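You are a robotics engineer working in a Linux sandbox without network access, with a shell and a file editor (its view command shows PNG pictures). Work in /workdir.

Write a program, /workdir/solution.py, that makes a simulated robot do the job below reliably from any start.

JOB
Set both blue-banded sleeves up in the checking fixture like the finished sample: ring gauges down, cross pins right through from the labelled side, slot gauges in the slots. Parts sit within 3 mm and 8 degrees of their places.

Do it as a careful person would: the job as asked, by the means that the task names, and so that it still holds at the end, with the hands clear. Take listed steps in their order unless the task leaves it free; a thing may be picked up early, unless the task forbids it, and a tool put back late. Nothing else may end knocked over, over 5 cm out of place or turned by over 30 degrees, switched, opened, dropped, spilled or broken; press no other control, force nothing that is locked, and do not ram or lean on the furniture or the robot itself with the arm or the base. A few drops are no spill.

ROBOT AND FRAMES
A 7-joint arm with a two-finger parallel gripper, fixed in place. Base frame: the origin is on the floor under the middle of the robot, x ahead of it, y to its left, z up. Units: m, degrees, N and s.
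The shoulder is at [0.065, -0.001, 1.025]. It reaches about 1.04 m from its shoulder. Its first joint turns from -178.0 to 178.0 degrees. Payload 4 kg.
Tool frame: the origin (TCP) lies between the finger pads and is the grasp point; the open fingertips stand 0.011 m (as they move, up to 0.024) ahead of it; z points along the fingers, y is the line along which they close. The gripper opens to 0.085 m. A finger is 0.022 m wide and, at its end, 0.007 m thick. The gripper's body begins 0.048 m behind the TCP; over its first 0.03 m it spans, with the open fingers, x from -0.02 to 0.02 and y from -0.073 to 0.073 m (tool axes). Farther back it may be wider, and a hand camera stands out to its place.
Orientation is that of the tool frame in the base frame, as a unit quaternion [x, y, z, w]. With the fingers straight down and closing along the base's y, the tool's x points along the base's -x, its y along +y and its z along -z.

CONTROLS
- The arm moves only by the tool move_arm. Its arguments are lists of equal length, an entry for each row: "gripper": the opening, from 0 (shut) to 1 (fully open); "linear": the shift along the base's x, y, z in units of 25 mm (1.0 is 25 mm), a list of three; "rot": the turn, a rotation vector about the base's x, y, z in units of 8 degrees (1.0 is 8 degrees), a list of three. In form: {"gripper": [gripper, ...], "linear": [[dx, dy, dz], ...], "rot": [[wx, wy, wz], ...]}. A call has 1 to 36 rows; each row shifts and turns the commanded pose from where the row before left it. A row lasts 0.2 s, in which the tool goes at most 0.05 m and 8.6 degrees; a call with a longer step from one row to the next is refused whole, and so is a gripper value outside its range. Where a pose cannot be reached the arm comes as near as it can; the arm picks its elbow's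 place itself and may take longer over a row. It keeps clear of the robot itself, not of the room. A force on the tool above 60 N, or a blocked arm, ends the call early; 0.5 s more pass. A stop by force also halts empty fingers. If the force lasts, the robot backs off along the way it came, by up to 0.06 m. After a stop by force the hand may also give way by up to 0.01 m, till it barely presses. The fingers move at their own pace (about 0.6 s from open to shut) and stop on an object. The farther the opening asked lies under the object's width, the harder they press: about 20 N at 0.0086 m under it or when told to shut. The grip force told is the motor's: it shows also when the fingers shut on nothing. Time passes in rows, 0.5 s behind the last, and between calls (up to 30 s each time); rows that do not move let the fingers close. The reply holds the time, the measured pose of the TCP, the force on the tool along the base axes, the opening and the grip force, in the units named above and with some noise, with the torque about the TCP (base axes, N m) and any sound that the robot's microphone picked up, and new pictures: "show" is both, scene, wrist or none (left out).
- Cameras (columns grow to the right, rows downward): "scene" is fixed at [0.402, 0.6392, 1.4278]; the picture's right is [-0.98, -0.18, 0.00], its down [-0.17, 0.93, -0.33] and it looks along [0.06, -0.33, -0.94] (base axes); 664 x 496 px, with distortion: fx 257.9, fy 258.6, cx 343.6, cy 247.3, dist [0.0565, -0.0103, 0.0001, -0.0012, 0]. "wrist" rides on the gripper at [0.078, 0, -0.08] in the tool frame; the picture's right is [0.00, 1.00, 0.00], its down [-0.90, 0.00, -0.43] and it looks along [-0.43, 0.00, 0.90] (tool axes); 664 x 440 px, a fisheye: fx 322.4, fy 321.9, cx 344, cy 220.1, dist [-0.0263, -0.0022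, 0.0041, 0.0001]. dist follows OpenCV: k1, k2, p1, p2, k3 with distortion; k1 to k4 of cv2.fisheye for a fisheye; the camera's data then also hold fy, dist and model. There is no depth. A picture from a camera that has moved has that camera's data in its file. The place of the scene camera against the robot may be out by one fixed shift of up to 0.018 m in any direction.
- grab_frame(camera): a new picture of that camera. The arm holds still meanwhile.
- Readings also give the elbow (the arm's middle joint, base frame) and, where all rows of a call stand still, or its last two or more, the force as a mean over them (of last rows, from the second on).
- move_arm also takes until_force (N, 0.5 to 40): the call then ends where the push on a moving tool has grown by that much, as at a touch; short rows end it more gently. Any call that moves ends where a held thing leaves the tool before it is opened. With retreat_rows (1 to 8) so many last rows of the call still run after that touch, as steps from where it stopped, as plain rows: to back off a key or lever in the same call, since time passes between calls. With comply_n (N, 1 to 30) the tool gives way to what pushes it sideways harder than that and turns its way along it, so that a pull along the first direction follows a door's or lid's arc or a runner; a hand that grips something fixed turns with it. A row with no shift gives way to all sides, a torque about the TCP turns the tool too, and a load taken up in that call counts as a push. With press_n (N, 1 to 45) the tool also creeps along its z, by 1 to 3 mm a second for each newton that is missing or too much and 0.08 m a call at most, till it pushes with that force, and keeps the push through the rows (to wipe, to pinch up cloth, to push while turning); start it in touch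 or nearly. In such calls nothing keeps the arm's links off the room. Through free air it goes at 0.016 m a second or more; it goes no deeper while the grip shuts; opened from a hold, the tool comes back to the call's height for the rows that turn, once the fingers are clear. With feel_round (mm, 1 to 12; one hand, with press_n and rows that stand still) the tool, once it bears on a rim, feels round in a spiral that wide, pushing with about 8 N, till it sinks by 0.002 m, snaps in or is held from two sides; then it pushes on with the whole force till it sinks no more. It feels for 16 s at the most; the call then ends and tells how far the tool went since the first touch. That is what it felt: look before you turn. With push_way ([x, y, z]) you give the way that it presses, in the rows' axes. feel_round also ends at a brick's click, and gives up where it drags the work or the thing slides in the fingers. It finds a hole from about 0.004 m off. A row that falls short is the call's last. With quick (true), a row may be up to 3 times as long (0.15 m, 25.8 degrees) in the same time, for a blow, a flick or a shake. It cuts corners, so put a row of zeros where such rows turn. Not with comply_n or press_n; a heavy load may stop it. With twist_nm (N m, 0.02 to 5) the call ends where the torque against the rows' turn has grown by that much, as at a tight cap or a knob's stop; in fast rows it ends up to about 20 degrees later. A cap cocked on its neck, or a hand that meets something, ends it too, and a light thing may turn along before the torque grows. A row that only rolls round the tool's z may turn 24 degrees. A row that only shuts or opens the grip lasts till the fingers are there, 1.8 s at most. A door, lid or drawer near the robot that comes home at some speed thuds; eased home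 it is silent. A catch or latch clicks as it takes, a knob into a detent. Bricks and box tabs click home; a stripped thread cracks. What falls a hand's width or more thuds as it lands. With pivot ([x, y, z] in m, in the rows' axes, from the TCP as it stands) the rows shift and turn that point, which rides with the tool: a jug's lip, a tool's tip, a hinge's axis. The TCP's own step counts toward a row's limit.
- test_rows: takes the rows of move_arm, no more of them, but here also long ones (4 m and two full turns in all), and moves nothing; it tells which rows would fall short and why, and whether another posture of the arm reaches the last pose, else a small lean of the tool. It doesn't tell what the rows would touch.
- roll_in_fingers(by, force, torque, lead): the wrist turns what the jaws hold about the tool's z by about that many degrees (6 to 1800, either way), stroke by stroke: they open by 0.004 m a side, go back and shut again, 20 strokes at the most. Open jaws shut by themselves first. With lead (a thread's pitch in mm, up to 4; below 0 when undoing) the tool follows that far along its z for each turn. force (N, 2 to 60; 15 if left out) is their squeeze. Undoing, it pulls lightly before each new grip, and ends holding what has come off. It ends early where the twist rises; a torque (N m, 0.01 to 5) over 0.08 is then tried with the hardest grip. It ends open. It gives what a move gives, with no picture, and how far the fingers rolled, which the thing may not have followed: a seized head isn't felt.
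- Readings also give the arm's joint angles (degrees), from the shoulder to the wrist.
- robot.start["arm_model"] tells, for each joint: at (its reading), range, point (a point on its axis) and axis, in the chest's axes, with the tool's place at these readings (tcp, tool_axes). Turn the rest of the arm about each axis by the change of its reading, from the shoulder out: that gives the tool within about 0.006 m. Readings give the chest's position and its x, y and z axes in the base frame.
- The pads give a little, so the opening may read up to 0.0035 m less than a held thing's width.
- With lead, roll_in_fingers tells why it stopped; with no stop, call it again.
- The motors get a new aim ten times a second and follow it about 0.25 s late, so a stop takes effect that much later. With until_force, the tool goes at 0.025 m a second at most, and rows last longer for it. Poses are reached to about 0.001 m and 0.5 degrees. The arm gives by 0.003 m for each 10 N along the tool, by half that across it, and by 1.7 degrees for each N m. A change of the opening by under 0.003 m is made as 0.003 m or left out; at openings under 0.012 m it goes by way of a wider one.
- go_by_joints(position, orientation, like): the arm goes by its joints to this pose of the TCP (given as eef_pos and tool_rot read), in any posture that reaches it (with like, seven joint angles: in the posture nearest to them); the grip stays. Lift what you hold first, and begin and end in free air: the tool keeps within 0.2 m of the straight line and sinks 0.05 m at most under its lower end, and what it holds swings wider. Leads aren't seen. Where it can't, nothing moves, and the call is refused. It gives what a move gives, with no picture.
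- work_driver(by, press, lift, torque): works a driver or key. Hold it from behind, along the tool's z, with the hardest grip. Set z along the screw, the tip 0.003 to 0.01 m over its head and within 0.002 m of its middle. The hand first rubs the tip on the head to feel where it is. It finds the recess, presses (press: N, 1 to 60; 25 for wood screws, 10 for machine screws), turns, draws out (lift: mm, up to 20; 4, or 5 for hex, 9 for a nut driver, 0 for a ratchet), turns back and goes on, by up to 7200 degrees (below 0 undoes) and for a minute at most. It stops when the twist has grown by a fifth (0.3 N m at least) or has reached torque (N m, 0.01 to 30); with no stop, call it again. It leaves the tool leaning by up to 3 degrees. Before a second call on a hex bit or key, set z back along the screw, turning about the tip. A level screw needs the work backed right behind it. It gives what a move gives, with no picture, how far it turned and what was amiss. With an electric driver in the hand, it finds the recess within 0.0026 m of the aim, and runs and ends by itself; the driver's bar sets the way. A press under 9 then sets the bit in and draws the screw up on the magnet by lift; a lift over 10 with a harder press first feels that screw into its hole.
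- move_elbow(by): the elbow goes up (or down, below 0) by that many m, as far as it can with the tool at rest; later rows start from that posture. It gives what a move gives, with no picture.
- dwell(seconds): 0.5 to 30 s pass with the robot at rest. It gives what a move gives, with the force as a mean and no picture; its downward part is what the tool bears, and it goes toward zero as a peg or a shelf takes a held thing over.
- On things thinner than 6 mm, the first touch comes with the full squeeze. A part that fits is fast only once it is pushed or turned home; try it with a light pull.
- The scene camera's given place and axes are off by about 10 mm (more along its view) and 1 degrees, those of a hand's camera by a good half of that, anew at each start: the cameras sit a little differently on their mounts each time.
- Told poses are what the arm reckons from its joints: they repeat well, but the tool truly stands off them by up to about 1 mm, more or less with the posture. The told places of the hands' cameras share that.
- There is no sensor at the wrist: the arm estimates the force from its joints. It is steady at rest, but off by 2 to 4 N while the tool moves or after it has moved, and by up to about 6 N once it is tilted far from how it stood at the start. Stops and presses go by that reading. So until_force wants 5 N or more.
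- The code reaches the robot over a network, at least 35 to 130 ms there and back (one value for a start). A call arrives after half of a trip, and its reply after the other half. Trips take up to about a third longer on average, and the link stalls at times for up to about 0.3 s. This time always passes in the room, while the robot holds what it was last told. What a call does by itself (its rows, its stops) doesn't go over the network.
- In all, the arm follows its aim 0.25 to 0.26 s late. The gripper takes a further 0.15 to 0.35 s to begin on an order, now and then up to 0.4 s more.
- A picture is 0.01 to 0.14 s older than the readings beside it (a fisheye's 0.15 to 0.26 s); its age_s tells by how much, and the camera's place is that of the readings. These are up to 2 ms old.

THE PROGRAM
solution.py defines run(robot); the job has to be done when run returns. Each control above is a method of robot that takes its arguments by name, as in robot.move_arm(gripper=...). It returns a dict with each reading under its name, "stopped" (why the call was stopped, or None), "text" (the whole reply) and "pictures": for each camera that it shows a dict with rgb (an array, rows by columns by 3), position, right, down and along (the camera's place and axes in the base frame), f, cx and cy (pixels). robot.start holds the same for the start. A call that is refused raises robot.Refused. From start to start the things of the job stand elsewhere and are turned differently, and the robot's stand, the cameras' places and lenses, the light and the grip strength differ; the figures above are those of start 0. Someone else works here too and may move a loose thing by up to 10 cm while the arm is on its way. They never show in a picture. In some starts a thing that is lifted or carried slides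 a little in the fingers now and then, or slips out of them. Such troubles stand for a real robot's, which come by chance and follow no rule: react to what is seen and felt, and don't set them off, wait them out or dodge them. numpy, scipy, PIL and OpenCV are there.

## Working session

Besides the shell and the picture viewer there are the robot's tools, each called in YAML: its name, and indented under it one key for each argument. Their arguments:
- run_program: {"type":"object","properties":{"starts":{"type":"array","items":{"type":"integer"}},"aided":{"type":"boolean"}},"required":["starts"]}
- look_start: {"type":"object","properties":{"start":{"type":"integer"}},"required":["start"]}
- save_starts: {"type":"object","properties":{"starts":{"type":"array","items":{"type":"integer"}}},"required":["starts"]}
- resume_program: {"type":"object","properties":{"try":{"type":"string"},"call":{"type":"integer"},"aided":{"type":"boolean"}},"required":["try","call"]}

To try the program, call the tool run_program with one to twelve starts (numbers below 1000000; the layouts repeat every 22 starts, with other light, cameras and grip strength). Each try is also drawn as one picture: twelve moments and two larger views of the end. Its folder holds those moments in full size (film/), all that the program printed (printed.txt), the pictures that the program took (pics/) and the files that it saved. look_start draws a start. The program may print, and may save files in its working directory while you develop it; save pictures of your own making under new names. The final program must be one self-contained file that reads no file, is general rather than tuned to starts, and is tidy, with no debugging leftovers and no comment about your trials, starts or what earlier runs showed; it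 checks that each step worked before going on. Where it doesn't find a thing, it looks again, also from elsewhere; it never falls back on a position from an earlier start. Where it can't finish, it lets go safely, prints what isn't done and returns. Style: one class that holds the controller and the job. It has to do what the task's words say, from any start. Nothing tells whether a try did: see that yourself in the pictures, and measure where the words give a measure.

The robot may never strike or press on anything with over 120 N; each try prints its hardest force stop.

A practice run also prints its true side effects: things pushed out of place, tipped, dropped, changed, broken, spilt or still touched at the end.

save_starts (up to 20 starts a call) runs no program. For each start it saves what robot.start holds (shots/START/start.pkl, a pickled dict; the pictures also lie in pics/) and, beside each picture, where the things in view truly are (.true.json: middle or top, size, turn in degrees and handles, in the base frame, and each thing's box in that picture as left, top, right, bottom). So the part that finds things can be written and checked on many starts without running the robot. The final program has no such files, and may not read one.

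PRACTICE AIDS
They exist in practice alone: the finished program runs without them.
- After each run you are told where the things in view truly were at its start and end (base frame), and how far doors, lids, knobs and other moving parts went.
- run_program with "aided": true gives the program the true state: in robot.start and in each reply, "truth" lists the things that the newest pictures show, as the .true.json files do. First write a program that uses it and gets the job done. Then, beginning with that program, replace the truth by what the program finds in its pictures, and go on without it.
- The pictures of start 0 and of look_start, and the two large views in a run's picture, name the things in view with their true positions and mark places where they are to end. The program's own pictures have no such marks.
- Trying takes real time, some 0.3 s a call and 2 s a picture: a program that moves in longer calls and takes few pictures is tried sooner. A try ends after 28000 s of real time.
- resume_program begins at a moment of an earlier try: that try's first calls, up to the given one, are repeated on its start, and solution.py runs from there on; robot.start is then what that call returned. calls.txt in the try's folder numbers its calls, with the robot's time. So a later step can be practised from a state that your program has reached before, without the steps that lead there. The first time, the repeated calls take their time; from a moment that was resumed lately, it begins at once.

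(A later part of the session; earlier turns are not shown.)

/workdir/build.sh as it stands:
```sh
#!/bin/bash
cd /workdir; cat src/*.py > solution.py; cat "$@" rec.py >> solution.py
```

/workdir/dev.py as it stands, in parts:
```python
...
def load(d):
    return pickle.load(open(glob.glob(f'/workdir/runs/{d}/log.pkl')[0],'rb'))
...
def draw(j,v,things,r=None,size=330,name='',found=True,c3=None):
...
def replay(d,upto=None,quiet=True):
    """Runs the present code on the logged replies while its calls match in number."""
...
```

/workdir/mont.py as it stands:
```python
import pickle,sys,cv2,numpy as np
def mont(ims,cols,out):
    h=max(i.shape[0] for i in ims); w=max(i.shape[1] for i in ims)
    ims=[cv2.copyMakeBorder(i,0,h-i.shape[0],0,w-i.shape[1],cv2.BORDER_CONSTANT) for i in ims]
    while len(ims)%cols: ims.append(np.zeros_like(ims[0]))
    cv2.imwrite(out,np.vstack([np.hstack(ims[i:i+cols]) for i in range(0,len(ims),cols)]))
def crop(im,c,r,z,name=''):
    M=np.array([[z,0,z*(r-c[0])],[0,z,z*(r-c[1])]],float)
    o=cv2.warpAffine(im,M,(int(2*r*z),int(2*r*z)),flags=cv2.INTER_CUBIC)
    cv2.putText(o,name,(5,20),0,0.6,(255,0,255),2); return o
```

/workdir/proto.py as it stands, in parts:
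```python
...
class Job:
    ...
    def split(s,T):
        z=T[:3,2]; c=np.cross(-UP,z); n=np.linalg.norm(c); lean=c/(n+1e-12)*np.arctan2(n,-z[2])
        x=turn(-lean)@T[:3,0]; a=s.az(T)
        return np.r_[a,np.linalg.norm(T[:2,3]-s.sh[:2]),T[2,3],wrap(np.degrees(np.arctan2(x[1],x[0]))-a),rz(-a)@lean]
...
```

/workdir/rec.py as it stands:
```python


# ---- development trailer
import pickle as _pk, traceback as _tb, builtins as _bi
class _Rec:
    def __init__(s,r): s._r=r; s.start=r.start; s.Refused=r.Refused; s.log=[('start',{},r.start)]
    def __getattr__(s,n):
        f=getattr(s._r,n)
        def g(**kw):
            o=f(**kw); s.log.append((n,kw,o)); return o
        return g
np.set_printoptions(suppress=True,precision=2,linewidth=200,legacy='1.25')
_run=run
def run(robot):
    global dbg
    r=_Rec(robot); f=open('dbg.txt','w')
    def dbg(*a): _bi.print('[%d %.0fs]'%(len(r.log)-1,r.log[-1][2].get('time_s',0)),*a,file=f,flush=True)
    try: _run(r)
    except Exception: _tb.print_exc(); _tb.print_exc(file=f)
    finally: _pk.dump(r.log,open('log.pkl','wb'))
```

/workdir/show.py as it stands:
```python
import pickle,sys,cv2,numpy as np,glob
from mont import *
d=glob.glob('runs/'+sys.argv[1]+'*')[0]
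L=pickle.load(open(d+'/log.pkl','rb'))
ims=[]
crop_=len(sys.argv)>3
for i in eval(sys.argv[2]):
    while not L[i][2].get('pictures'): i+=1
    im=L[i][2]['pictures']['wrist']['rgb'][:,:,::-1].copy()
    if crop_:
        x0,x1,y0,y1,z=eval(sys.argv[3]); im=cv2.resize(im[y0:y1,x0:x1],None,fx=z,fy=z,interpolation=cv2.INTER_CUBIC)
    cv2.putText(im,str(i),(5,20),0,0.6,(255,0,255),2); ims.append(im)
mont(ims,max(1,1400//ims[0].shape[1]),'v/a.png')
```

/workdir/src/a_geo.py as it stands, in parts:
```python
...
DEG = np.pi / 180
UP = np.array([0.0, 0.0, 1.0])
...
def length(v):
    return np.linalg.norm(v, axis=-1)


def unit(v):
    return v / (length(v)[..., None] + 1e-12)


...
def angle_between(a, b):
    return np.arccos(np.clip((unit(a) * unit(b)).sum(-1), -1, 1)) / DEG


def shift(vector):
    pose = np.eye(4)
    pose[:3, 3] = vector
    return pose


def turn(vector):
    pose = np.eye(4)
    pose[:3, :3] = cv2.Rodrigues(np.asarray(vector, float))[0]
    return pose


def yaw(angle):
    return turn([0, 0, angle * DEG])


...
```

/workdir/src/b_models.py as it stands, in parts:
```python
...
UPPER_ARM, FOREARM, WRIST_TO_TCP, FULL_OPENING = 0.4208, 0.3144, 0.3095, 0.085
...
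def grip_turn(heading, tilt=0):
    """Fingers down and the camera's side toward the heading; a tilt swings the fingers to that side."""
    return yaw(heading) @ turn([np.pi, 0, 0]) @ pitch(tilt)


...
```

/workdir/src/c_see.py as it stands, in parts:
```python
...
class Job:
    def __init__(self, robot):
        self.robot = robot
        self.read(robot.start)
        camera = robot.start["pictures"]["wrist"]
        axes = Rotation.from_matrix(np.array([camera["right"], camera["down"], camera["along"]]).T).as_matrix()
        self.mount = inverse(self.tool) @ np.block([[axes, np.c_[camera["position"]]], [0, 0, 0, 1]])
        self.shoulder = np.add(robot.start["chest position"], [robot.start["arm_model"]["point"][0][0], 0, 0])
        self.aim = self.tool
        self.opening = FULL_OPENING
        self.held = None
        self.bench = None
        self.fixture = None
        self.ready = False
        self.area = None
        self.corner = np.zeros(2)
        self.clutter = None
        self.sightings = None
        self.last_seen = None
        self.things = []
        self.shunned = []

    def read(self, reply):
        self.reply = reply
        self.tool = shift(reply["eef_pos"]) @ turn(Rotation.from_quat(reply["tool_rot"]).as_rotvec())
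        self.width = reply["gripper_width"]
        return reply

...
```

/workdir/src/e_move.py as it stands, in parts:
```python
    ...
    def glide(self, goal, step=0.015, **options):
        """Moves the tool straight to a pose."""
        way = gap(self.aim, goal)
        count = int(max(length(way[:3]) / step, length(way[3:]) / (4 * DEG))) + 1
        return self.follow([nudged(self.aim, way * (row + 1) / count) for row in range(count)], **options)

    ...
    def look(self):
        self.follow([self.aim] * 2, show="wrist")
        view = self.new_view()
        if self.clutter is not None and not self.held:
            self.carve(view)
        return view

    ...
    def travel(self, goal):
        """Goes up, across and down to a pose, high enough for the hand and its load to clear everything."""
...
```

```bash
cd /workdir; python - <<'E'
from dev import *
j,L=replay('012_start6',12)
ims=[draw(j,v,[j.fixture],r=200,size=450,name=v.call) for v in j.all]
mont(ims,3,'v/a.png')
print(L[0][2]['arm_model'])
E
```

```text
{'at': [-35.82, 32.46, -56.93, 87.89, 27.76, 74.75, 155.65], 'range': [[-175.0, 175.0], [-126.0, 126.0], [-175.0, 175.0], [2.0, 145.0], [-175.0, 175.0], [-117.0, 117.0], [-175.0, 175.0]], 'point': [[0.06, 0.0, -0.1284], [0.0569, -0.0044, 0.0], [0.1447, -0.0756, 0.1775], [0.2346, -0.1362, 0.3579], [0.4162, -0.0478, 0.3063], [0.5093, -0.0055, 0.2786], [0.5094, -0.0052, 0.1111]], 'axis': [[0.0, 0.0, 1.0], [0.5852, 0.8109, 0.0], [-0.4352, 0.3141, -0.8438], [-0.254, 0.8563, 0.4497], [-0.8793, -0.3981, 0.2615], [-0.4124, 0.911, 0.0002], [-0.0012, -0.0008, 1.0]], 'slides': [False, False, False, False, False, False, False], 'tcp': [0.5096, -0.005, -0.0309], 'tool_axes': [[-1.0, -0.0002, -0.0012], [-0.0002, 1.0, 0.0008], [0.0012, 0.0008, -1.0]]}
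```

View /workdir/v/a.png

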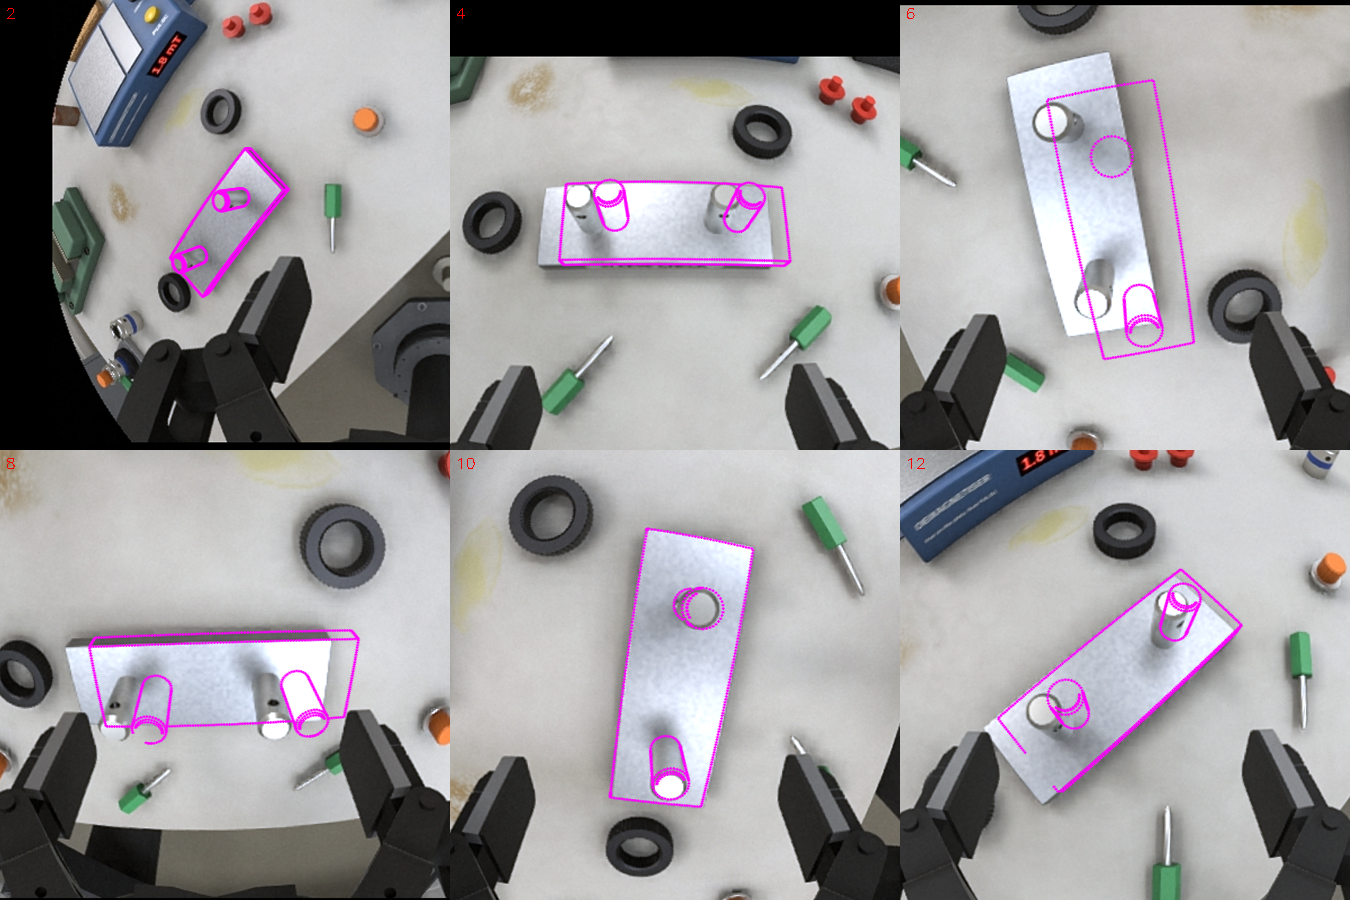

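```bash
cd /workdir; python - <<'E'
from dev import *
for d,n in (('012_start14',32),('012_start7',44)):
    L=load(d); print(d)
    for i in range(0,n):
        o=L[i][2]
        if i and len(L[i][1]['gripper'])==2: continue
        T=shift(o['eef_pos'])@turn(Rotation.from_quat(o['tool_rot']).as_rotvec())
        print(i,len(L[i][1].get('gripper',[])),np.round(o['eef_pos'],2),np.round(T[:3,2],2),np.round(o['joint angles']).astype(int),np.round(o['elbow'],2))
import glob
for d in sorted(glob.glob('runs/01[012]*')):
    L=load(d[5:]); J=np.array([o['joint angles'] for _,_,o in L]); E=np.array([o['elbow'] for _,_,o in L])
    print(d[5:],np.round(J[0]).astype(int),'min',np.round(J.min(0)).astype(int),'max',np.round(J.max(0)).astype(int),E[:,2].min(), (J[:,5]<0).mean().round(2))
E
```

```text
012_start14
0 0 [0.48 0.18 0.99] [ 0.  0. -1.] [ -2  27 -38  87  17  72 141] [ 0.25 -0.01  1.4 ]
1 27 [0.54 0.27 1.02] [ 0.32  0.19 -0.93] [25 20 -6 91  3 48 -2] [0.19 0.06 1.42]
3 16 [0.46 0.03 0.9 ] [ 0.35  0.61 -0.71] [-68  42 -58 126 -27  23 105] [ 0.15 -0.26  1.34]
5 17 [0.55 0.14 0.9 ] [-0.1   0.15 -0.98] [ -9  43 -35  81  14  65 100] [ 0.34 -0.05  1.33]
7 15 [0.61 0.21 0.89] [-0.13 -0.13 -0.98] [20 53 -7 53  9 84 18] [0.38 0.11 1.28]
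9 15 [0.55 0.16 0.89] [ 0.15 -0.1  -0.98] [ 33  33  15  93   0  49 -56] [0.26 0.12 1.38]
11 9 [0.49 0.17 0.88] [ 0.56 -0.11 -0.82] [ 72  30  46 127  32   6 -76] [0.13 0.2  1.39]
13 13 [0.26 0.32 0.96] [ 0.46  0.12 -0.88] [103   8  28 125  35  39 -87] [0.05 0.06 1.44]
15 13 [0.4  0.18 0.96] [ 0.13  0.45 -0.88] [ 40  10  37 124 -46  48 103] [0.12 0.04 1.44]
17 7 [0.48 0.09 0.96] [ 0.33  0.33 -0.88] [ 33  13  43 121 -49  43  88] [0.15 0.05 1.43]
19 6 [ 0.56 -0.05  0.94] [ 0.44  0.43 -0.79] [  2  29  41 110 -68  63 121] [0.27 0.   1.39]
21 5 [ 0.66 -0.15  0.94] [ 0.43  0.43 -0.79] [-10  45  41  80 -69  77 112] [ 0.36 -0.06  1.32]
23 20 [0.32 0.43 0.94] [ 0.53  0.31 -0.79] [  95   20   26  120 -128  -20   92] [0.05 0.14 1.42]
25 8 [0.44 0.3  0.95] [ 0.31  0.54 -0.78] [ -21   30  -63  123 -131  -11  164] [ 0.25 -0.08  1.39]
27 6 [0.55 0.25 0.96] [ 0.33  0.33 -0.88] [ -22   40  -69  103 -128  -40  158] [ 0.3  -0.11  1.35]
29 5 [0.61 0.13 0.94] [ 0.44  0.43 -0.79] [ -45   55  -81  105 -115  -37  168] [ 0.29 -0.25  1.27]
31 4 [0.68 0.06 0.94] [ 0.44  0.43 -0.79] [ -42   88 -116   90  -89  -78  176] [ 0.36 -0.29  1.04]
012_start7
0 0 [0.22 0.41 1.  ] [ 0.  0. -1.] [ 64  20  -6  90   2  70 109] [0.13 0.12 1.42]
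1 22 [0.33 0.48 1.03] [ 0.19  0.32 -0.93] [72 19 17 92 -9 48  8] [0.11 0.13 1.42]
3 19 [0.5  0.14 0.88] [ 0.35  0.61 -0.71] [ -6  29   4 128 -87  43 146] [ 0.26 -0.02  1.39]
5 17 [0.59 0.26 0.88] [-0.1   0.14 -0.98] [ 28  48  14  67 -22  71 115] [0.34 0.14 1.31]
7 14 [0.62 0.3  0.88] [-0.  0. -1.] [ 42  56  36  54 -30  78  32] [0.33 0.23 1.26]
9 14 [0.59 0.27 0.88] [ 0.14 -0.1  -0.99] [ 60  54  59  76 -39  66 -38] [0.24 0.29 1.27]
11 13 [0.51 0.26 0.88] [ 0.71  0.06 -0.7 ] [ 72  33  36 129 -38 -16  -1] [0.14 0.22 1.38]
13 11 [0.27 0.4  0.93] [ 0.54  0.31 -0.79] [  84   17    3  127 -109  -30   67] [0.08 0.12 1.43]
15 11 [0.42 0.26 0.93] [ 0.16  0.59 -0.79] [ -38   55  -89  123 -116  -33  174] [ 0.32 -0.22  1.27]
17 9 [0.52 0.2  0.94] [ 0.33  0.33 -0.88] [ -34   48  -84  111 -114  -46  149] [ 0.31 -0.18  1.31]
19 6 [0.6  0.07 0.93] [ 0.44  0.44 -0.79] [ -54   63  -88  107 -110  -42  172] [ 0.27 -0.31  1.22]
21 5 [0.64 0.02 0.93] [ 0.44  0.43 -0.79] [ -46   94 -122   97  -87  -84  176] [ 0.34 -0.31  1.  ]
22 13 [0.54 0.27 1.02] [ 0.33  0.19 -0.93] [  -9   67 -112   90  -95  -99  124] [ 0.44 -0.08  1.2 ]
24 17 [0.5  0.15 0.88] [ 0.35  0.61 -0.71] [ -43  107 -124  126  -82  -85  164] [ 0.35 -0.28  0.91]
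26 17 [0.52 0.17 0.88] [ 0.27  0.53 -0.81] [ -38   95 -116  117  -88  -80  176] [ 0.38 -0.27  0.99]
27 18 [0.54 0.28 1.03] [ 0.32  0.19 -0.93] [ -10   64 -109   90  -98  -95  125] [ 0.43 -0.08  1.21]
29 17 [0.5  0.15 0.88] [ 0.36  0.61 -0.71] [ -45  105 -120  127  -82  -80  163] [ 0.34 -0.3   0.92]
31 12 [0.53 0.19 0.88] [ 0.22  0.44 -0.87] [ -29   94 -118  109  -87  -89  176] [ 0.42 -0.22  1.  ]
32 17 [0.54 0.28 1.02] [ 0.33  0.19 -0.93] [ -10   66 -112   90  -96  -98  125] [ 0.43 -0.08  1.2 ]
34 17 [0.5  0.15 0.88] [ 0.36  0.61 -0.71] [ -43  106 -124  127  -81  -84  162] [ 0.35 -0.29  0.91]
36 22 [0.51 0.16 0.88] [ 0.29  0.54 -0.79] [ -41   93 -113  120  -88  -75  176] [ 0.37 -0.29  1.01]
37 18 [0.54 0.28 1.02] [ 0.32  0.18 -0.93] [ -10   64 -109   90  -99  -95  125] [ 0.43 -0.08  1.21]
39 17 [0.5  0.15 0.88] [ 0.36  0.61 -0.71] [ -45  104 -120  127  -82  -80  163] [ 0.34 -0.3   0.93]
41 7 [0.58 0.26 0.88] [ 0.08  0.16 -0.98] [  -8   83 -107   79  -92  -98  172] [ 0.47 -0.07  1.08]
43 6 [0.62 0.3  0.88] [ 0. -0. -1.] [   7   80  -99   51  -92 -104  165] [0.47 0.04 1.1 ]
010_start1 [ 10  25 -28  80  12  79 141] min [ -64   16  -94   35  -46  -27 -158] max [ 98  85  53 128  79  92 141] 1.068 0.01
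011_start0 [ 75  19   0  85   0  76 105] min [ -10    8  -33   36  -44   21 -150] max [107  71  61 125  54  94 128] 1.1599 0.0
011_start2 [ 59  16  -1  84   0  80 120] min [   4   14  -41   30  -30   25 -160] max [ 95  74  31 128 109  90 126] 1.14 0.0
011_start3 [ -1  32 -40  80  20  75 141] min [ -32   20  -54   38  -68  -30 -142] max [106  73  65 125  69  85 141] 1.154 0.03
011_start5 [-11  20 -43  95  14  71 145] min [ -31   20  -55   35  -62  -55 -120] max [106  72  63 128  70  85 145] 1.157 0.04
012_start10 [-32  37 -64  88  34  76 143] min [ -32   10  -64   35  -49  -20 -138] max [131  91 103 128  56  90 143] 1.0088 0.01
012_start11 [ -9  29 -46  88  21  73 140] min [ -59   12  -60   35  -48   -6 -118] max [ 76  70  57 126  38  95 140] 1.1671 0.01
012_start12 [ 17  29 -22  80  11  74 140] min [ -28   12  -59   36  -96  -82 -166] max [100  76  54 128 177  85 147] 1.127 0.21
012_start13 [  -2   13   27   87   -6   81 -151] min [ -60   11  -90   32  -54  -17 -151] max [ 99  80  50 128  88  86  99] 1.104 0.01
012_start14 [ -2  27 -38  87  17  72 141] min [ -68    8 -157   47 -136 -116  -87] max [103 107  46 127  35  84 176] 0.902 0.91
012_start15 [ 75  18 -49  89  14  79  55] min [ -14   18  -59   45 -105    1 -107] max [164  82 127 129  15 102 168] 1.0768 0.0
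012_start16 [   2   20   35   79  -11   85 -148] min [ -39   16  -68   34  -82  -48 -148] max [ 71  68  35 125  29  85 127] 1.1778 0.03
012_start4 [  14   28   41   78  -18   80 -154] min [ -48   16  -61   38  -55  -22 -154] max [ 99  67  49 128   7  80 108] 1.1859 0.02
012_start6 [-36  32 -57  88  28  75 156] min [ -60   18 -133   43 -131 -108 -104] max [101  97  57 128  63  79 176] 0.9781 0.96
012_start7 [ 64  20  -6  90   2  70 109] min [ -54   17 -124   35 -116 -112  -38] max [ 84 107  59 129   2  78 176] 0.9051 0.95
012_start8 [83 21 -2 88  1 71 95] min [ -37   20  -69   35 -106  -56 -126] max [ 99  72  59 129  57  84 143] 1.1559 0.08
012_start9 [-27  22 -62  84  19  86 146] min [-47  16 -67  34 -89 -41 -80] max [ 77  71  60 129  64  86 146] 1.161 0.03
```

```bash
cd /workdir; cat > x_unflip.py <<'E'

def run(robot):
    j=Job(robot)
    def say(n,o): dbg(n,o['eef_pos'],o['joint angles'],o['elbow'],[l for l in o['text'].split('\n') if ':' not in l[:22] or 'joints' in l])
    say('start',robot.start)
    j.glide(shift(0.1*UP)@j.aim); say('up',j.reply)
    home=shift(j.shoulder)@yaw(10)@shift([0.5,0,0.03])@grip_turn(0)
    def go():
        try:
            o=j.read(robot.go_by_joints(position=home[:3,3].tolist(),orientation=Rotation.from_matrix(home[:3,:3]).as_quat().tolist(),like=[10,25,0,80,0,70,0])); j.aim=j.tool; say('home',o); return True
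        except robot.Refused as e: dbg('refused',e)
    if not go():
        say('elbow',j.read(robot.move_elbow(by=0.4))); go()
    for h in (90,170,-90,-170,0):
        j.travel(shift(j.shoulder)@yaw(10)@shift([0.5,0,0.03])@grip_turn(h)); say(h,j.reply)
        say('elbow',j.read(robot.move_elbow(by=0.3)))
    j.look()
E
./build.sh x_unflip.py
```

```text
(no output)
```

resume_program:
  try: "012_start7"
  call: 21

```text
start 7: the program ran to its end; ended at 57 s after 0 calls; force stops 0; side effects: none; picture: runs/013_start7/film.png
truly, at the start (base frame, m): ring gauge middle [0.643, 0.441, 0.744], turned -12.0 degrees; blue-banded sleeve middle [0.338, 0.418, 0.764], turned -153.0 degrees; cross pin middle [0.407, 0.271, 0.743], turned -32.0 degrees; slot gauge middle [0.429, 0.384, 0.75], turned -178.0 degrees; ring gauge middle [0.715, 0.257, 0.744], turned 133.0 degrees; blue-banded sleeve middle [0.819, 0.047, 0.764], turned -107.0 degrees; cross pin middle [0.577, 0.108, 0.743], turned 147.0 degrees; slot gauge middle [0.711, 0.145, 0.75], turned -167.0 degrees; glued sample middle [0.333, 0.531, 0.784], turned -45.0 degrees
truly, at the end (base frame, m): ring gauge middle [0.643, 0.441, 0.744], turned -12.0 degrees; blue-banded sleeve middle [0.338, 0.418, 0.764], turned -153.0 degrees; cross pin middle [0.407, 0.271, 0.743], turned -32.0 degrees; slot gauge middle [0.429, 0.384, 0.75], turned -178.0 degrees; ring gauge middle [0.715, 0.257, 0.744], turned 133.0 degrees; blue-banded sleeve middle [0.819, 0.047, 0.764], turned -107.0 degrees; cross pin middle [0.577, 0.108, 0.743], turned 147.0 degrees; slot gauge middle [0.711, 0.145, 0.75], turned -167.0 degrees; checking fixture middle [0.587, 0.262, 0.768], turned -45.0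 degrees; bore plug middle [0.845, 0.209, 0.753], turned -135.0 degrees; bore plug middle [0.834, 0.247, 0.753], turned -135.0 degrees; pulse button middle [0.858, 0.351, 0.81], slid to -0.0 (shut 0.0, open 0.004); setting master middle [1.025, 0.049, 0.765], turned -135.0 degrees
truly, parts that move: vice jaw slides from 0 (shut) to 36 (open) mm: 0 at the start, 0 to 0 on the way, 0 at the end; vice crank turns from 0 (shut) to 3240 (open) degrees: 0 at the start, 0 to 0 on the way, 0 at the end; pulse button slides from 0 (shut) to 4 (open) mm: -0 at the start, -0 to -0 on the way, -0 at the end
Traceback (most recent call last):
  File "solution.py", line 1266, in run
    try: _run(r)
         ~~~~^^^
  File "solution.py", line 1234, in run
    j=Job(robot)
  File "solution.py", line 420, in __init__
    camera = robot.start["pictures"]["wrist"]
             ~~~~~~~~~~~~~~~~~~~~~~~^^^^^^^^^
KeyError: 'wrist'
```

```bash
cd /workdir; cat $(ls -d runs/013*)/dbg.txt | cut -c1-330
```

```text
(no output)
```

```bash
cd /workdir; python - <<'E'
s=open('x_unflip.py').read()
s=s.replace("    j=Job(robot)\n","    import pickle\n    j=Job(SimpleNamespace(start=pickle.load(open('/workdir/runs/012_start7/log.pkl','rb'))[0][2])); j.robot=robot; j.read(robot.start); j.aim=j.tool\n")
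open('x_unflip.py','w').write(s)
E
./build.sh x_unflip.py
```

```text
(no output)
```

resume_program:
  try: "012_start7"
  call: 21

```text
start 7: the program ran to its end; ended at 101 s after 14 calls; force stops 0; side effects: none; picture: runs/014_start7/film.png
truly, at the start (base frame, m): ring gauge middle [0.643, 0.441, 0.744], turned -12.0 degrees; blue-banded sleeve middle [0.338, 0.418, 0.764], turned -153.0 degrees; cross pin middle [0.407, 0.271, 0.743], turned -32.0 degrees; slot gauge middle [0.429, 0.384, 0.75], turned -178.0 degrees; ring gauge middle [0.715, 0.257, 0.744], turned 133.0 degrees; blue-banded sleeve middle [0.819, 0.047, 0.764], turned -107.0 degrees; cross pin middle [0.577, 0.108, 0.743], turned 147.0 degrees; slot gauge middle [0.711, 0.145, 0.75], turned -167.0 degrees; glued sample middle [0.333, 0.531, 0.784], turned -45.0 degrees
truly, at the end (base frame, m): ring gauge middle [0.643, 0.441, 0.744], turned -12.0 degrees; blue-banded sleeve middle [0.338, 0.418, 0.764], turned -153.0 degrees; cross pin middle [0.407, 0.271, 0.743], turned -32.0 degrees; slot gauge middle [0.429, 0.384, 0.75], turned -178.0 degrees; ring gauge middle [0.715, 0.257, 0.744], turned 133.0 degrees; blue-banded sleeve middle [0.819, 0.047, 0.764], turned -107.0 degrees; cross pin middle [0.577, 0.108, 0.743], turned 147.0 degrees; slot gauge middle [0.711, 0.145, 0.75], turned -167.0 degrees; checking fixture middle [0.587, 0.262, 0.768], turned -45.0 degrees; bore plug middle [0.845, 0.209, 0.753], turned -135.0 degrees; bore plug middle [0.834, 0.247, 0.753], turned -135.0 degrees
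truly, parts that move: pulse button slides from 0 (shut) to 4 (open) mm: -0 at the start, -0 to -0 on the way, -0 at the end
```

```bash
cd /workdir; cat $(ls -d runs/014*)/dbg.txt | cut -c1-330
```

```text
[0 57s] start [0.6441, 0.0211, 0.9297] [-46.2, 93.9, -121.9, 97.4, -86.7, -84.4, 175.5] [0.3399, -0.314, 1.001] ['out of reach, approached as far as the arm can: row 3 (row 3: joint 7 at its end (1 is at the shoulder); short by 0.028 m and 0.0 degrees)', "joints allow a turn about the tool's z of: [350.0, 0.0]"]
[1 59s] up [0.6439, 0.0209, 1.0296] [-40.7, 86.9, -133.6, 89.0, -89.5, -95.8, 175.6] [0.3681, -0.286, 1.0521] ["joints allow a turn about the tool's z of: [350.0, 0.0]"]
[2 70s] home [0.5525, 0.0864, 1.0555] [10.4, 26.3, 1.1, 70.4, -0.5, 83.0, 0.6] [0.245, 0.028, 1.402] []
[3 73s] 90 [0.5523, 0.087, 1.0548] [-0.8, 27.6, -18.5, 70.2, 8.8, 83.2, 83.4] [0.2531, -0.008, 1.3991] ["joints allow a turn about the tool's z of: [310.0, -130.0]"]
[4 74s] elbow [0.5524, 0.0865, 1.0548] [-0.8, 27.6, -18.4, 70.2, 8.8, 83.3, 83.3] [0.2531, -0.008, 1.3991] ['out of reach, approached as far as the arm can: row 1']
[5 77s] 170 [0.5525, 0.0866, 1.0549] [-10.5, 30.8, -36.8, 69.4, 18.0, 85.3, 156.4] [0.2681, -0.0452, 1.3878] ["joints allow a turn about the tool's z of: [360.0, -50.0]"]
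[6 78s] elbow [0.5526, 0.0867, 1.0552] [-7.3, 29.6, -30.4, 69.5, 14.6, 84.6, 158.8] [0.2619, -0.032, 1.3922] ['out of reach, approached as far as the arm can: row 1']
[8 87s] -90 [0.5522, 0.0857, 1.0553] [25.5, 27.2, 26.5, 71.2, -11.6, 84.1, -80.6] [0.239, 0.0791, 1.398] ["joints allow a turn about the tool's z of: [130.0, -310.0]"]
[9 88s] elbow [0.5524, 0.0857, 1.0553] [25.4, 27.3, 26.4, 71.1, -11.6, 84.1, -80.5] [0.2391, 0.0779, 1.398] ['out of reach, approached as far as the arm can: row 1']
[10 91s] -170 [0.5523, 0.0876, 1.0554] [34.7, 30.0, 43.9, 71.4, -20.4, 86.3, -153.6] [0.2398, 0.1162, 1.3871] ["joints allow a turn about the tool's z of: [50.0, -360.0]"]
[11 93s] elbow [0.5525, 0.0871, 1.0556] [13.7, 26.4, 6.6, 70.4, -3.1, 83.4, -167.5] [0.2442, 0.0388, 1.401] ['out of reach, approached as far as the arm can: row 1']
[12 99s] 0 [0.5522, 0.0865, 1.055] [-7.4, 29.6, -30.4, 69.4, 14.5, 84.6, -11.2] [0.2631, -0.0321, 1.3921] ["joints allow a turn about the tool's z of: [180.0, -220.0]"]
[13 100s] elbow [0.5522, 0.0868, 1.0552] [-2.2, 28.1, -20.8, 69.7, 9.6, 83.9, -7.6] [0.2562, -0.0129, 1.397] ['out of reach, approached as far as the arm can: row 1']
```

```bash
cd /workdir; python - <<'E'
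from dev import *
import glob
for d in sorted(glob.glob('runs/01[012]*')):
    L=load(d[5:]); J=np.array([o['joint angles'] for _,_,o in L]); E=np.array([o['elbow'] for _,_,o in L])
    if (J[:,5]<0).mean()>.5: continue
    S=np.array([.06,0,1.025]); P=np.array([o['eef_pos'] for _,_,o in L]); F=Rotation.from_quat([o['tool_rot'] for _,_,o in L]).as_matrix()[:,:,2]
    W=P-WRIST_TO_TCP*F-S; a=unit(W); e=E-S; e=unit(e-a*(e*a).sum(1)[:,None]); u=unit(UP-a*a[:,2:]); sw=angle_between(e,u)
    span=length(W); op=np.arccos(np.clip((FOREARM ** 2 + span ** 2 - UPPER_ARM ** 2) / (2 * FOREARM * span), -1, 1))/DEG
    clear=angle_between(F,a)-op
    i=sw.argmax()
    print(d[5:],'swivel pct',np.percentile(sw,[50,90,100]).round(),'at',i,J[i].round(),'clear min',clear.min().round(),'work',clear[24:-5].min().round(), np.percentile(clear[24:-5],5).round())
E
cut -c1-200 runs/012_start11/dbg.txt | grep -v -E "twist|track|^\[22 " | sed -n '/pin slipped/,$p' | head -50
```

```text
010_start1 swivel pct [55. 67. 80.] at 244 [-38.  85. -81. 109.  65.  27.  28.] clear min -27.0 work 8.0 13.0
011_start0 swivel pct [ 9. 15. 49.] at 208 [  97.   68.   56.   84.    4.   56. -103.] clear min 17.0 work 19.0 27.0
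011_start2 swivel pct [ 7. 24. 38.] at 120 [ 44.  63. -41.  54.  37.  74. 126.] clear min -11.0 work 25.0 37.0
011_start3 swivel pct [25. 34. 46.] at 6 [ 22.  63. -49.  46.  33.  81.  72.] clear min -26.0 work 41.0 45.0
011_start5 swivel pct [23. 33. 48.] at 5 [ 22.  64. -51.  47.  35.  80.  69.] clear min -37.0 work 14.0 34.0
012_start10 swivel pct [ 8. 28. 92.] at 206 [130.  78. 103.  96. -30.  70. -59.] clear min -12.0 work 23.0 24.0
012_start11 swivel pct [12. 25. 52.] at 277 [-59.  66. -58. 113. -25.   7. 107.] clear min -6.0 work 6.0 19.0
012_start12 swivel pct [13. 35. 47.] at 178 [-17.  63. -54.  98. 176. -17.  80.] clear min -33.0 work -33.0 -28.0
012_start13 swivel pct [32. 43. 67.] at 139 [-28.  71. -73.  69.  31.  60.  65.] clear min -15.0 work 2.0 10.0
012_start15 swivel pct [ 67.  77. 105.] at 15 [164.  77. 127. 125. -76.  90.  43.] clear min -6.0 work 22.0 35.0
012_start16 swivel pct [ 5. 21. 54.] at 187 [-39.  65. -62. 119. -24.  -1. 101.] clear min -24.0 work 43.0 50.0
012_start4 swivel pct [ 7. 23. 53.] at 174 [-48.  65. -60. 119. -24.   7. 108.] clear min -15.0 work 28.0 34.0
012_start8 swivel pct [26. 37. 46.] at 110 [ 11.  59. -54.  74.  48.  70.  95.] clear min -43.0 work -21.0 -15.0
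012_start9 swivel pct [22. 29. 58.] at 184 [-47.  70. -63. 117.  14.   6.  72.] clear min -27.0 work 33.0 37.0
[124 284s] TROUBLE a cross pin slipped out of the fingers
[130 298s] find cross pin [698.87  62.14 743.11] [ 0.82  0.57 -0.  ] [0.81 0.87] True True
[130 298s] find cross pin [698.84  62.09 743.35] [ 0.82  0.57 -0.02] [0.82 0.89] True False
[130 298s] plan cross pin 4.8 open 0.028999999999999998 0.0 lean 0.0 heading 35.0
[132 306s] hover cross pin [0.72 0.9 ] [-0.21  0.49 -0.    0.   -0.   -0.06]
[135 312s] stopped stopped in row 5: the force on the tool changed by as much as was asked; the commanded pose now lies on the row's line, as far along as the tool got [ 0.44 -0.94  8.11]
[135 312s] TROUBLE a cross pin could not be reached with the fingers
[141 323s] find cross pin [699.17  62.3  743.11] [ 0.82  0.57 -0.  ] [0.75 0.88] True True
[141 323s] find cross pin [699.36  62.46 742.49] [ 0.82  0.57 -0.03] [0.79 0.89] True False
[141 323s] plan cross pin 14.9 open 0.028999999999999998 0.0 lean 5.0 heading 35.0
[143 331s] hover cross pin [0.71 0.89] [-0.38 -0.11  0.    0.   -0.    0.2 ]
[146 337s] stopped stopped in row 4: the force on the tool changed by as much as was asked; the commanded pose now lies on the row's line, as far along as the tool got [0.47 0.35 7.74]
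[146 337s] TROUBLE a cross pin could not be reached with the fingers
[152 347s] find cross pin [699.25  62.44 743.11] [ 0.82  0.57 -0.  ] [0.76 0.9 ] True True
[152 347s] find cross pin [699.29  62.48 743.12] [ 0.82  0.57 -0.04] [0.78 0.9 ] True False
[152 347s] plan cross pin 20.0 open 0.028999999999999998 0.0 lean 30.0 heading 35.0
[154 355s] hover cross pin [0.68 0.88] [ 0.16  0.19  0.   -0.    0.   -0.06]
[157 361s] stopped stopped in row 4: the force on the tool changed by as much as was asked; the commanded pose now lies on the row's line, as far along as the tool got [ 0.41 -0.77  7.33]
[157 361s] TROUBLE a cross pin could not be reached with the fingers
[163 370s] find cross pin [698.97  62.37 743.11] [ 0.82  0.57 -0.  ] [0.74 0.89] True True
[163 370s] find cross pin [699.19  62.55 742.7 ] [ 0.82  0.57 -0.04] [0.77 0.9 ] True False
[163 370s] plan cross pin 23.5 open 0.041999999999999996 0.0 lean 18.0 heading 33.0
[165 378s] hover cross pin [0.66 0.89] [ 0.12 -0.34  0.    0.   -0.    0.23]
[168 383s] TROUBLE a cross pin could not be reached with the fingers
[174 395s] find cross pin [699.44  62.38 743.11] [ 0.82  0.57 -0.  ] [0.74 0.9 ] True True
[174 395s] find cross pin [699.59  62.52 742.65] [ 0.82  0.57 -0.04] [0.78 0.89] True False
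[174 395s] plan cross pin 28.9 open 0.028999999999999998 0.0 lean 10.0 heading 35.0
[176 403s] hover cross pin [0.64 0.91] [-0.55  0.11 -0.    0.   -0.    0.09]
[179 409s] TROUBLE a cross pin could not be reached with the fingers
[185 420s] find cross pin [699.09  62.46 743.11] [ 0.82  0.57 -0.  ] [0.77 0.89] True True
[185 420s] find cross pin [698.82  62.19 744.21] [ 0.82  0.57 -0.04] [0.8  0.89] True False
[185 420s] plan cross pin 34.9 open 0.041999999999999996 0.0 lean 15.0 heading 35.0
[187 427s] hover cross pin [0.68 0.86] [-0.27 -0.11  0.    0.   -0.    0.14]
[191 434s] shut 0.0177 27.6 [0.3  0.61 2.24]
[193 439s] grip cross pin [0.53 0.83] [-0.04 -0.06 -0.44  0.01 -0.02 -0.02] 0.0177
[195 442s] grip cross pin [0.54 0.85] [-0.06 -0.05 -0.3   0.01  0.01  0.  ] 0.0177
[200 451s] pushed [-0.28  0.27 -0.52] [-1.0, -0.8, -0.5]
[201 452s] grip cross pin [0.34 0.79] [ 0.14  0.91 -0.91  0.01 -0.1  -0.09] 0.0177
[201 452s] short -0.2855719939358625
[205 458s] inspect cross pin [0.46 0.89] [('right', array([ -0.52,   0.64,   0.15,  -0.29,  -0.16, -59.67]))]
[205 458s] plan slot gauge 1.8 open 0.046 0.021 lean 0.0 heading 83.0
[207 463s] hover slot gauge [0.83 0.88] [ 0.06 -0.17 -0.   -0.    0.    0.  ]
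[211 470s] shut 0.0239 27.6 [ 0.42 -0.38  0.93]
[213 478s] grip slot gauge [0.73 0.5 ] [ 0.2   0.27 -0.61  0.   -0.29 -0.  ] 0.0239
[216 484s] stopped stopped in row 8: the force on the tool changed by as much as was asked; the commanded pose now lies on the row's line, as far along as the tool got [ 0.18 -0.08  6.82]
[216 484s] pushed [0.19 0.07 3.82] [-1.7, -1.2, 1.8]
[217 484s] grip slot gauge [0.73 0.5 ] [ 0.16  0.31 -0.56  0.   -0.29 -0.  ] 0.0239
[217 484s] short 3.778043516993179
[241 505s] grip slot gauge [0.63 0.82] [-0.09  0.23  0.    0.01  0.28  0.  ] 0.0239
[241 505s] short -0.5912120066868809
```

```bash
cd /workdir; python - <<'E'
from dev import *
L=load('012_start11')
for i in list(range(131,137))+list(range(165,170))+list(range(187,192)):
    o=L[i][2]; print(i,len(L[i][1]['gripper']),L[i][1].get('until_force'),o['eef_pos'],o['force'],o['gripper_width'],o['joint angles'],o['stopped'])
E
python show.py 012_start11 "[132,165,187,130]"
```

```text
131 13 None [0.6995, 0.0629, 0.8296] [-0.7, 0.6, 0.2] 0.0288 [7.1, 56.4, 4.0, 55.6, -3.6, 68.0, 31.1] None
132 2 None [0.6993, 0.0627, 0.8299] [-0.7, 0.6, 0.0] 0.0288 [7.0, 56.4, 3.9, 55.7, -3.6, 67.9, 31.1] None
133 1 None [0.6983, 0.0625, 0.8299] [-0.4, -0.2, 0.8] 0.0288 [7.1, 56.2, 3.9, 56.0, -3.5, 67.7, 31.1] None
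134 13 10 [0.6989, 0.0621, 0.7678] [-3.8, -1.8, 5.7] 0.0292 [6.8, 60.7, 3.5, 58.5, -3.6, 60.9, 31.3] None
135 5 10 [0.6991, 0.0617, 0.7676] [-2.3, -2.2, 2.1] 0.0288 [6.7, 61.3, 3.4, 57.1, -3.6, 62.5, 31.4] stopped in row 5: the force on the tool changed by as much as was asked; the commanded pose now lies on the row's line, as far along as the tool got
136 17 None [0.5467, 0.0406, 0.9341] [-0.6, -1.0, 1.1] 0.0851 [-45.8, 28.3, -42.1, 116.3, -32.9, 22.2, 84.9] None
165 2 None [0.6994, 0.055, 0.8353] [-1.4, -0.7, 0.2] 0.0416 [-10.5, 58.3, -16.8, 55.9, -4.2, 67.6, 36.4] None
166 1 None [0.6994, 0.055, 0.8352] [-1.4, -0.7, 0.2] 0.0416 [-10.5, 58.3, -16.8, 55.9, -4.2, 67.6, 36.4] None
167 13 10 [0.6993, 0.0545, 0.7711] [-0.4, -0.4, 1.4] 0.0416 [-10.2, 63.1, -16.3, 57.8, -3.6, 61.3, 38.1] None
168 4 10 [0.6998, 0.0549, 0.7668] [-1.4, -1.1, 4.6] 0.0421 [-10.6, 63.7, -16.6, 57.8, -3.8, 60.9, 38.6] None
169 15 None [0.5484, 0.0399, 0.9317] [-1.7, -1.7, 0.0] 0.0851 [-49.3, 30.8, -47.6, 115.7, -23.6, 20.8, 76.7] None
187 2 None [0.7025, 0.058, 0.8339] [-0.5, -0.5, 0.0] 0.0421 [-4.4, 66.0, -13.8, 36.9, 0.1, 86.0, 32.3] None
188 1 None [0.7026, 0.058, 0.8339] [-0.5, -0.5, 0.0] 0.0421 [-4.4, 66.0, -13.8, 36.9, 0.1, 86.0, 32.3] None
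189 13 10 [0.7017, 0.0579, 0.7688] [-1.7, 0.6, -1.0] 0.0421 [-5.0, 69.4, -13.7, 41.8, 0.2, 77.5, 33.8] None
190 3 10 [0.7023, 0.0578, 0.7652] [-2.4, 0.5, 3.3] 0.0423 [-4.7, 70.4, -13.5, 40.2, 0.3, 78.7, 33.6] None
191 3 None [0.7022, 0.0585, 0.7656] [0.5, 1.8, 5.0] 0.0177 [-4.9, 70.1, -13.7, 40.9, 0.2, 78.1, 33.8] None
```

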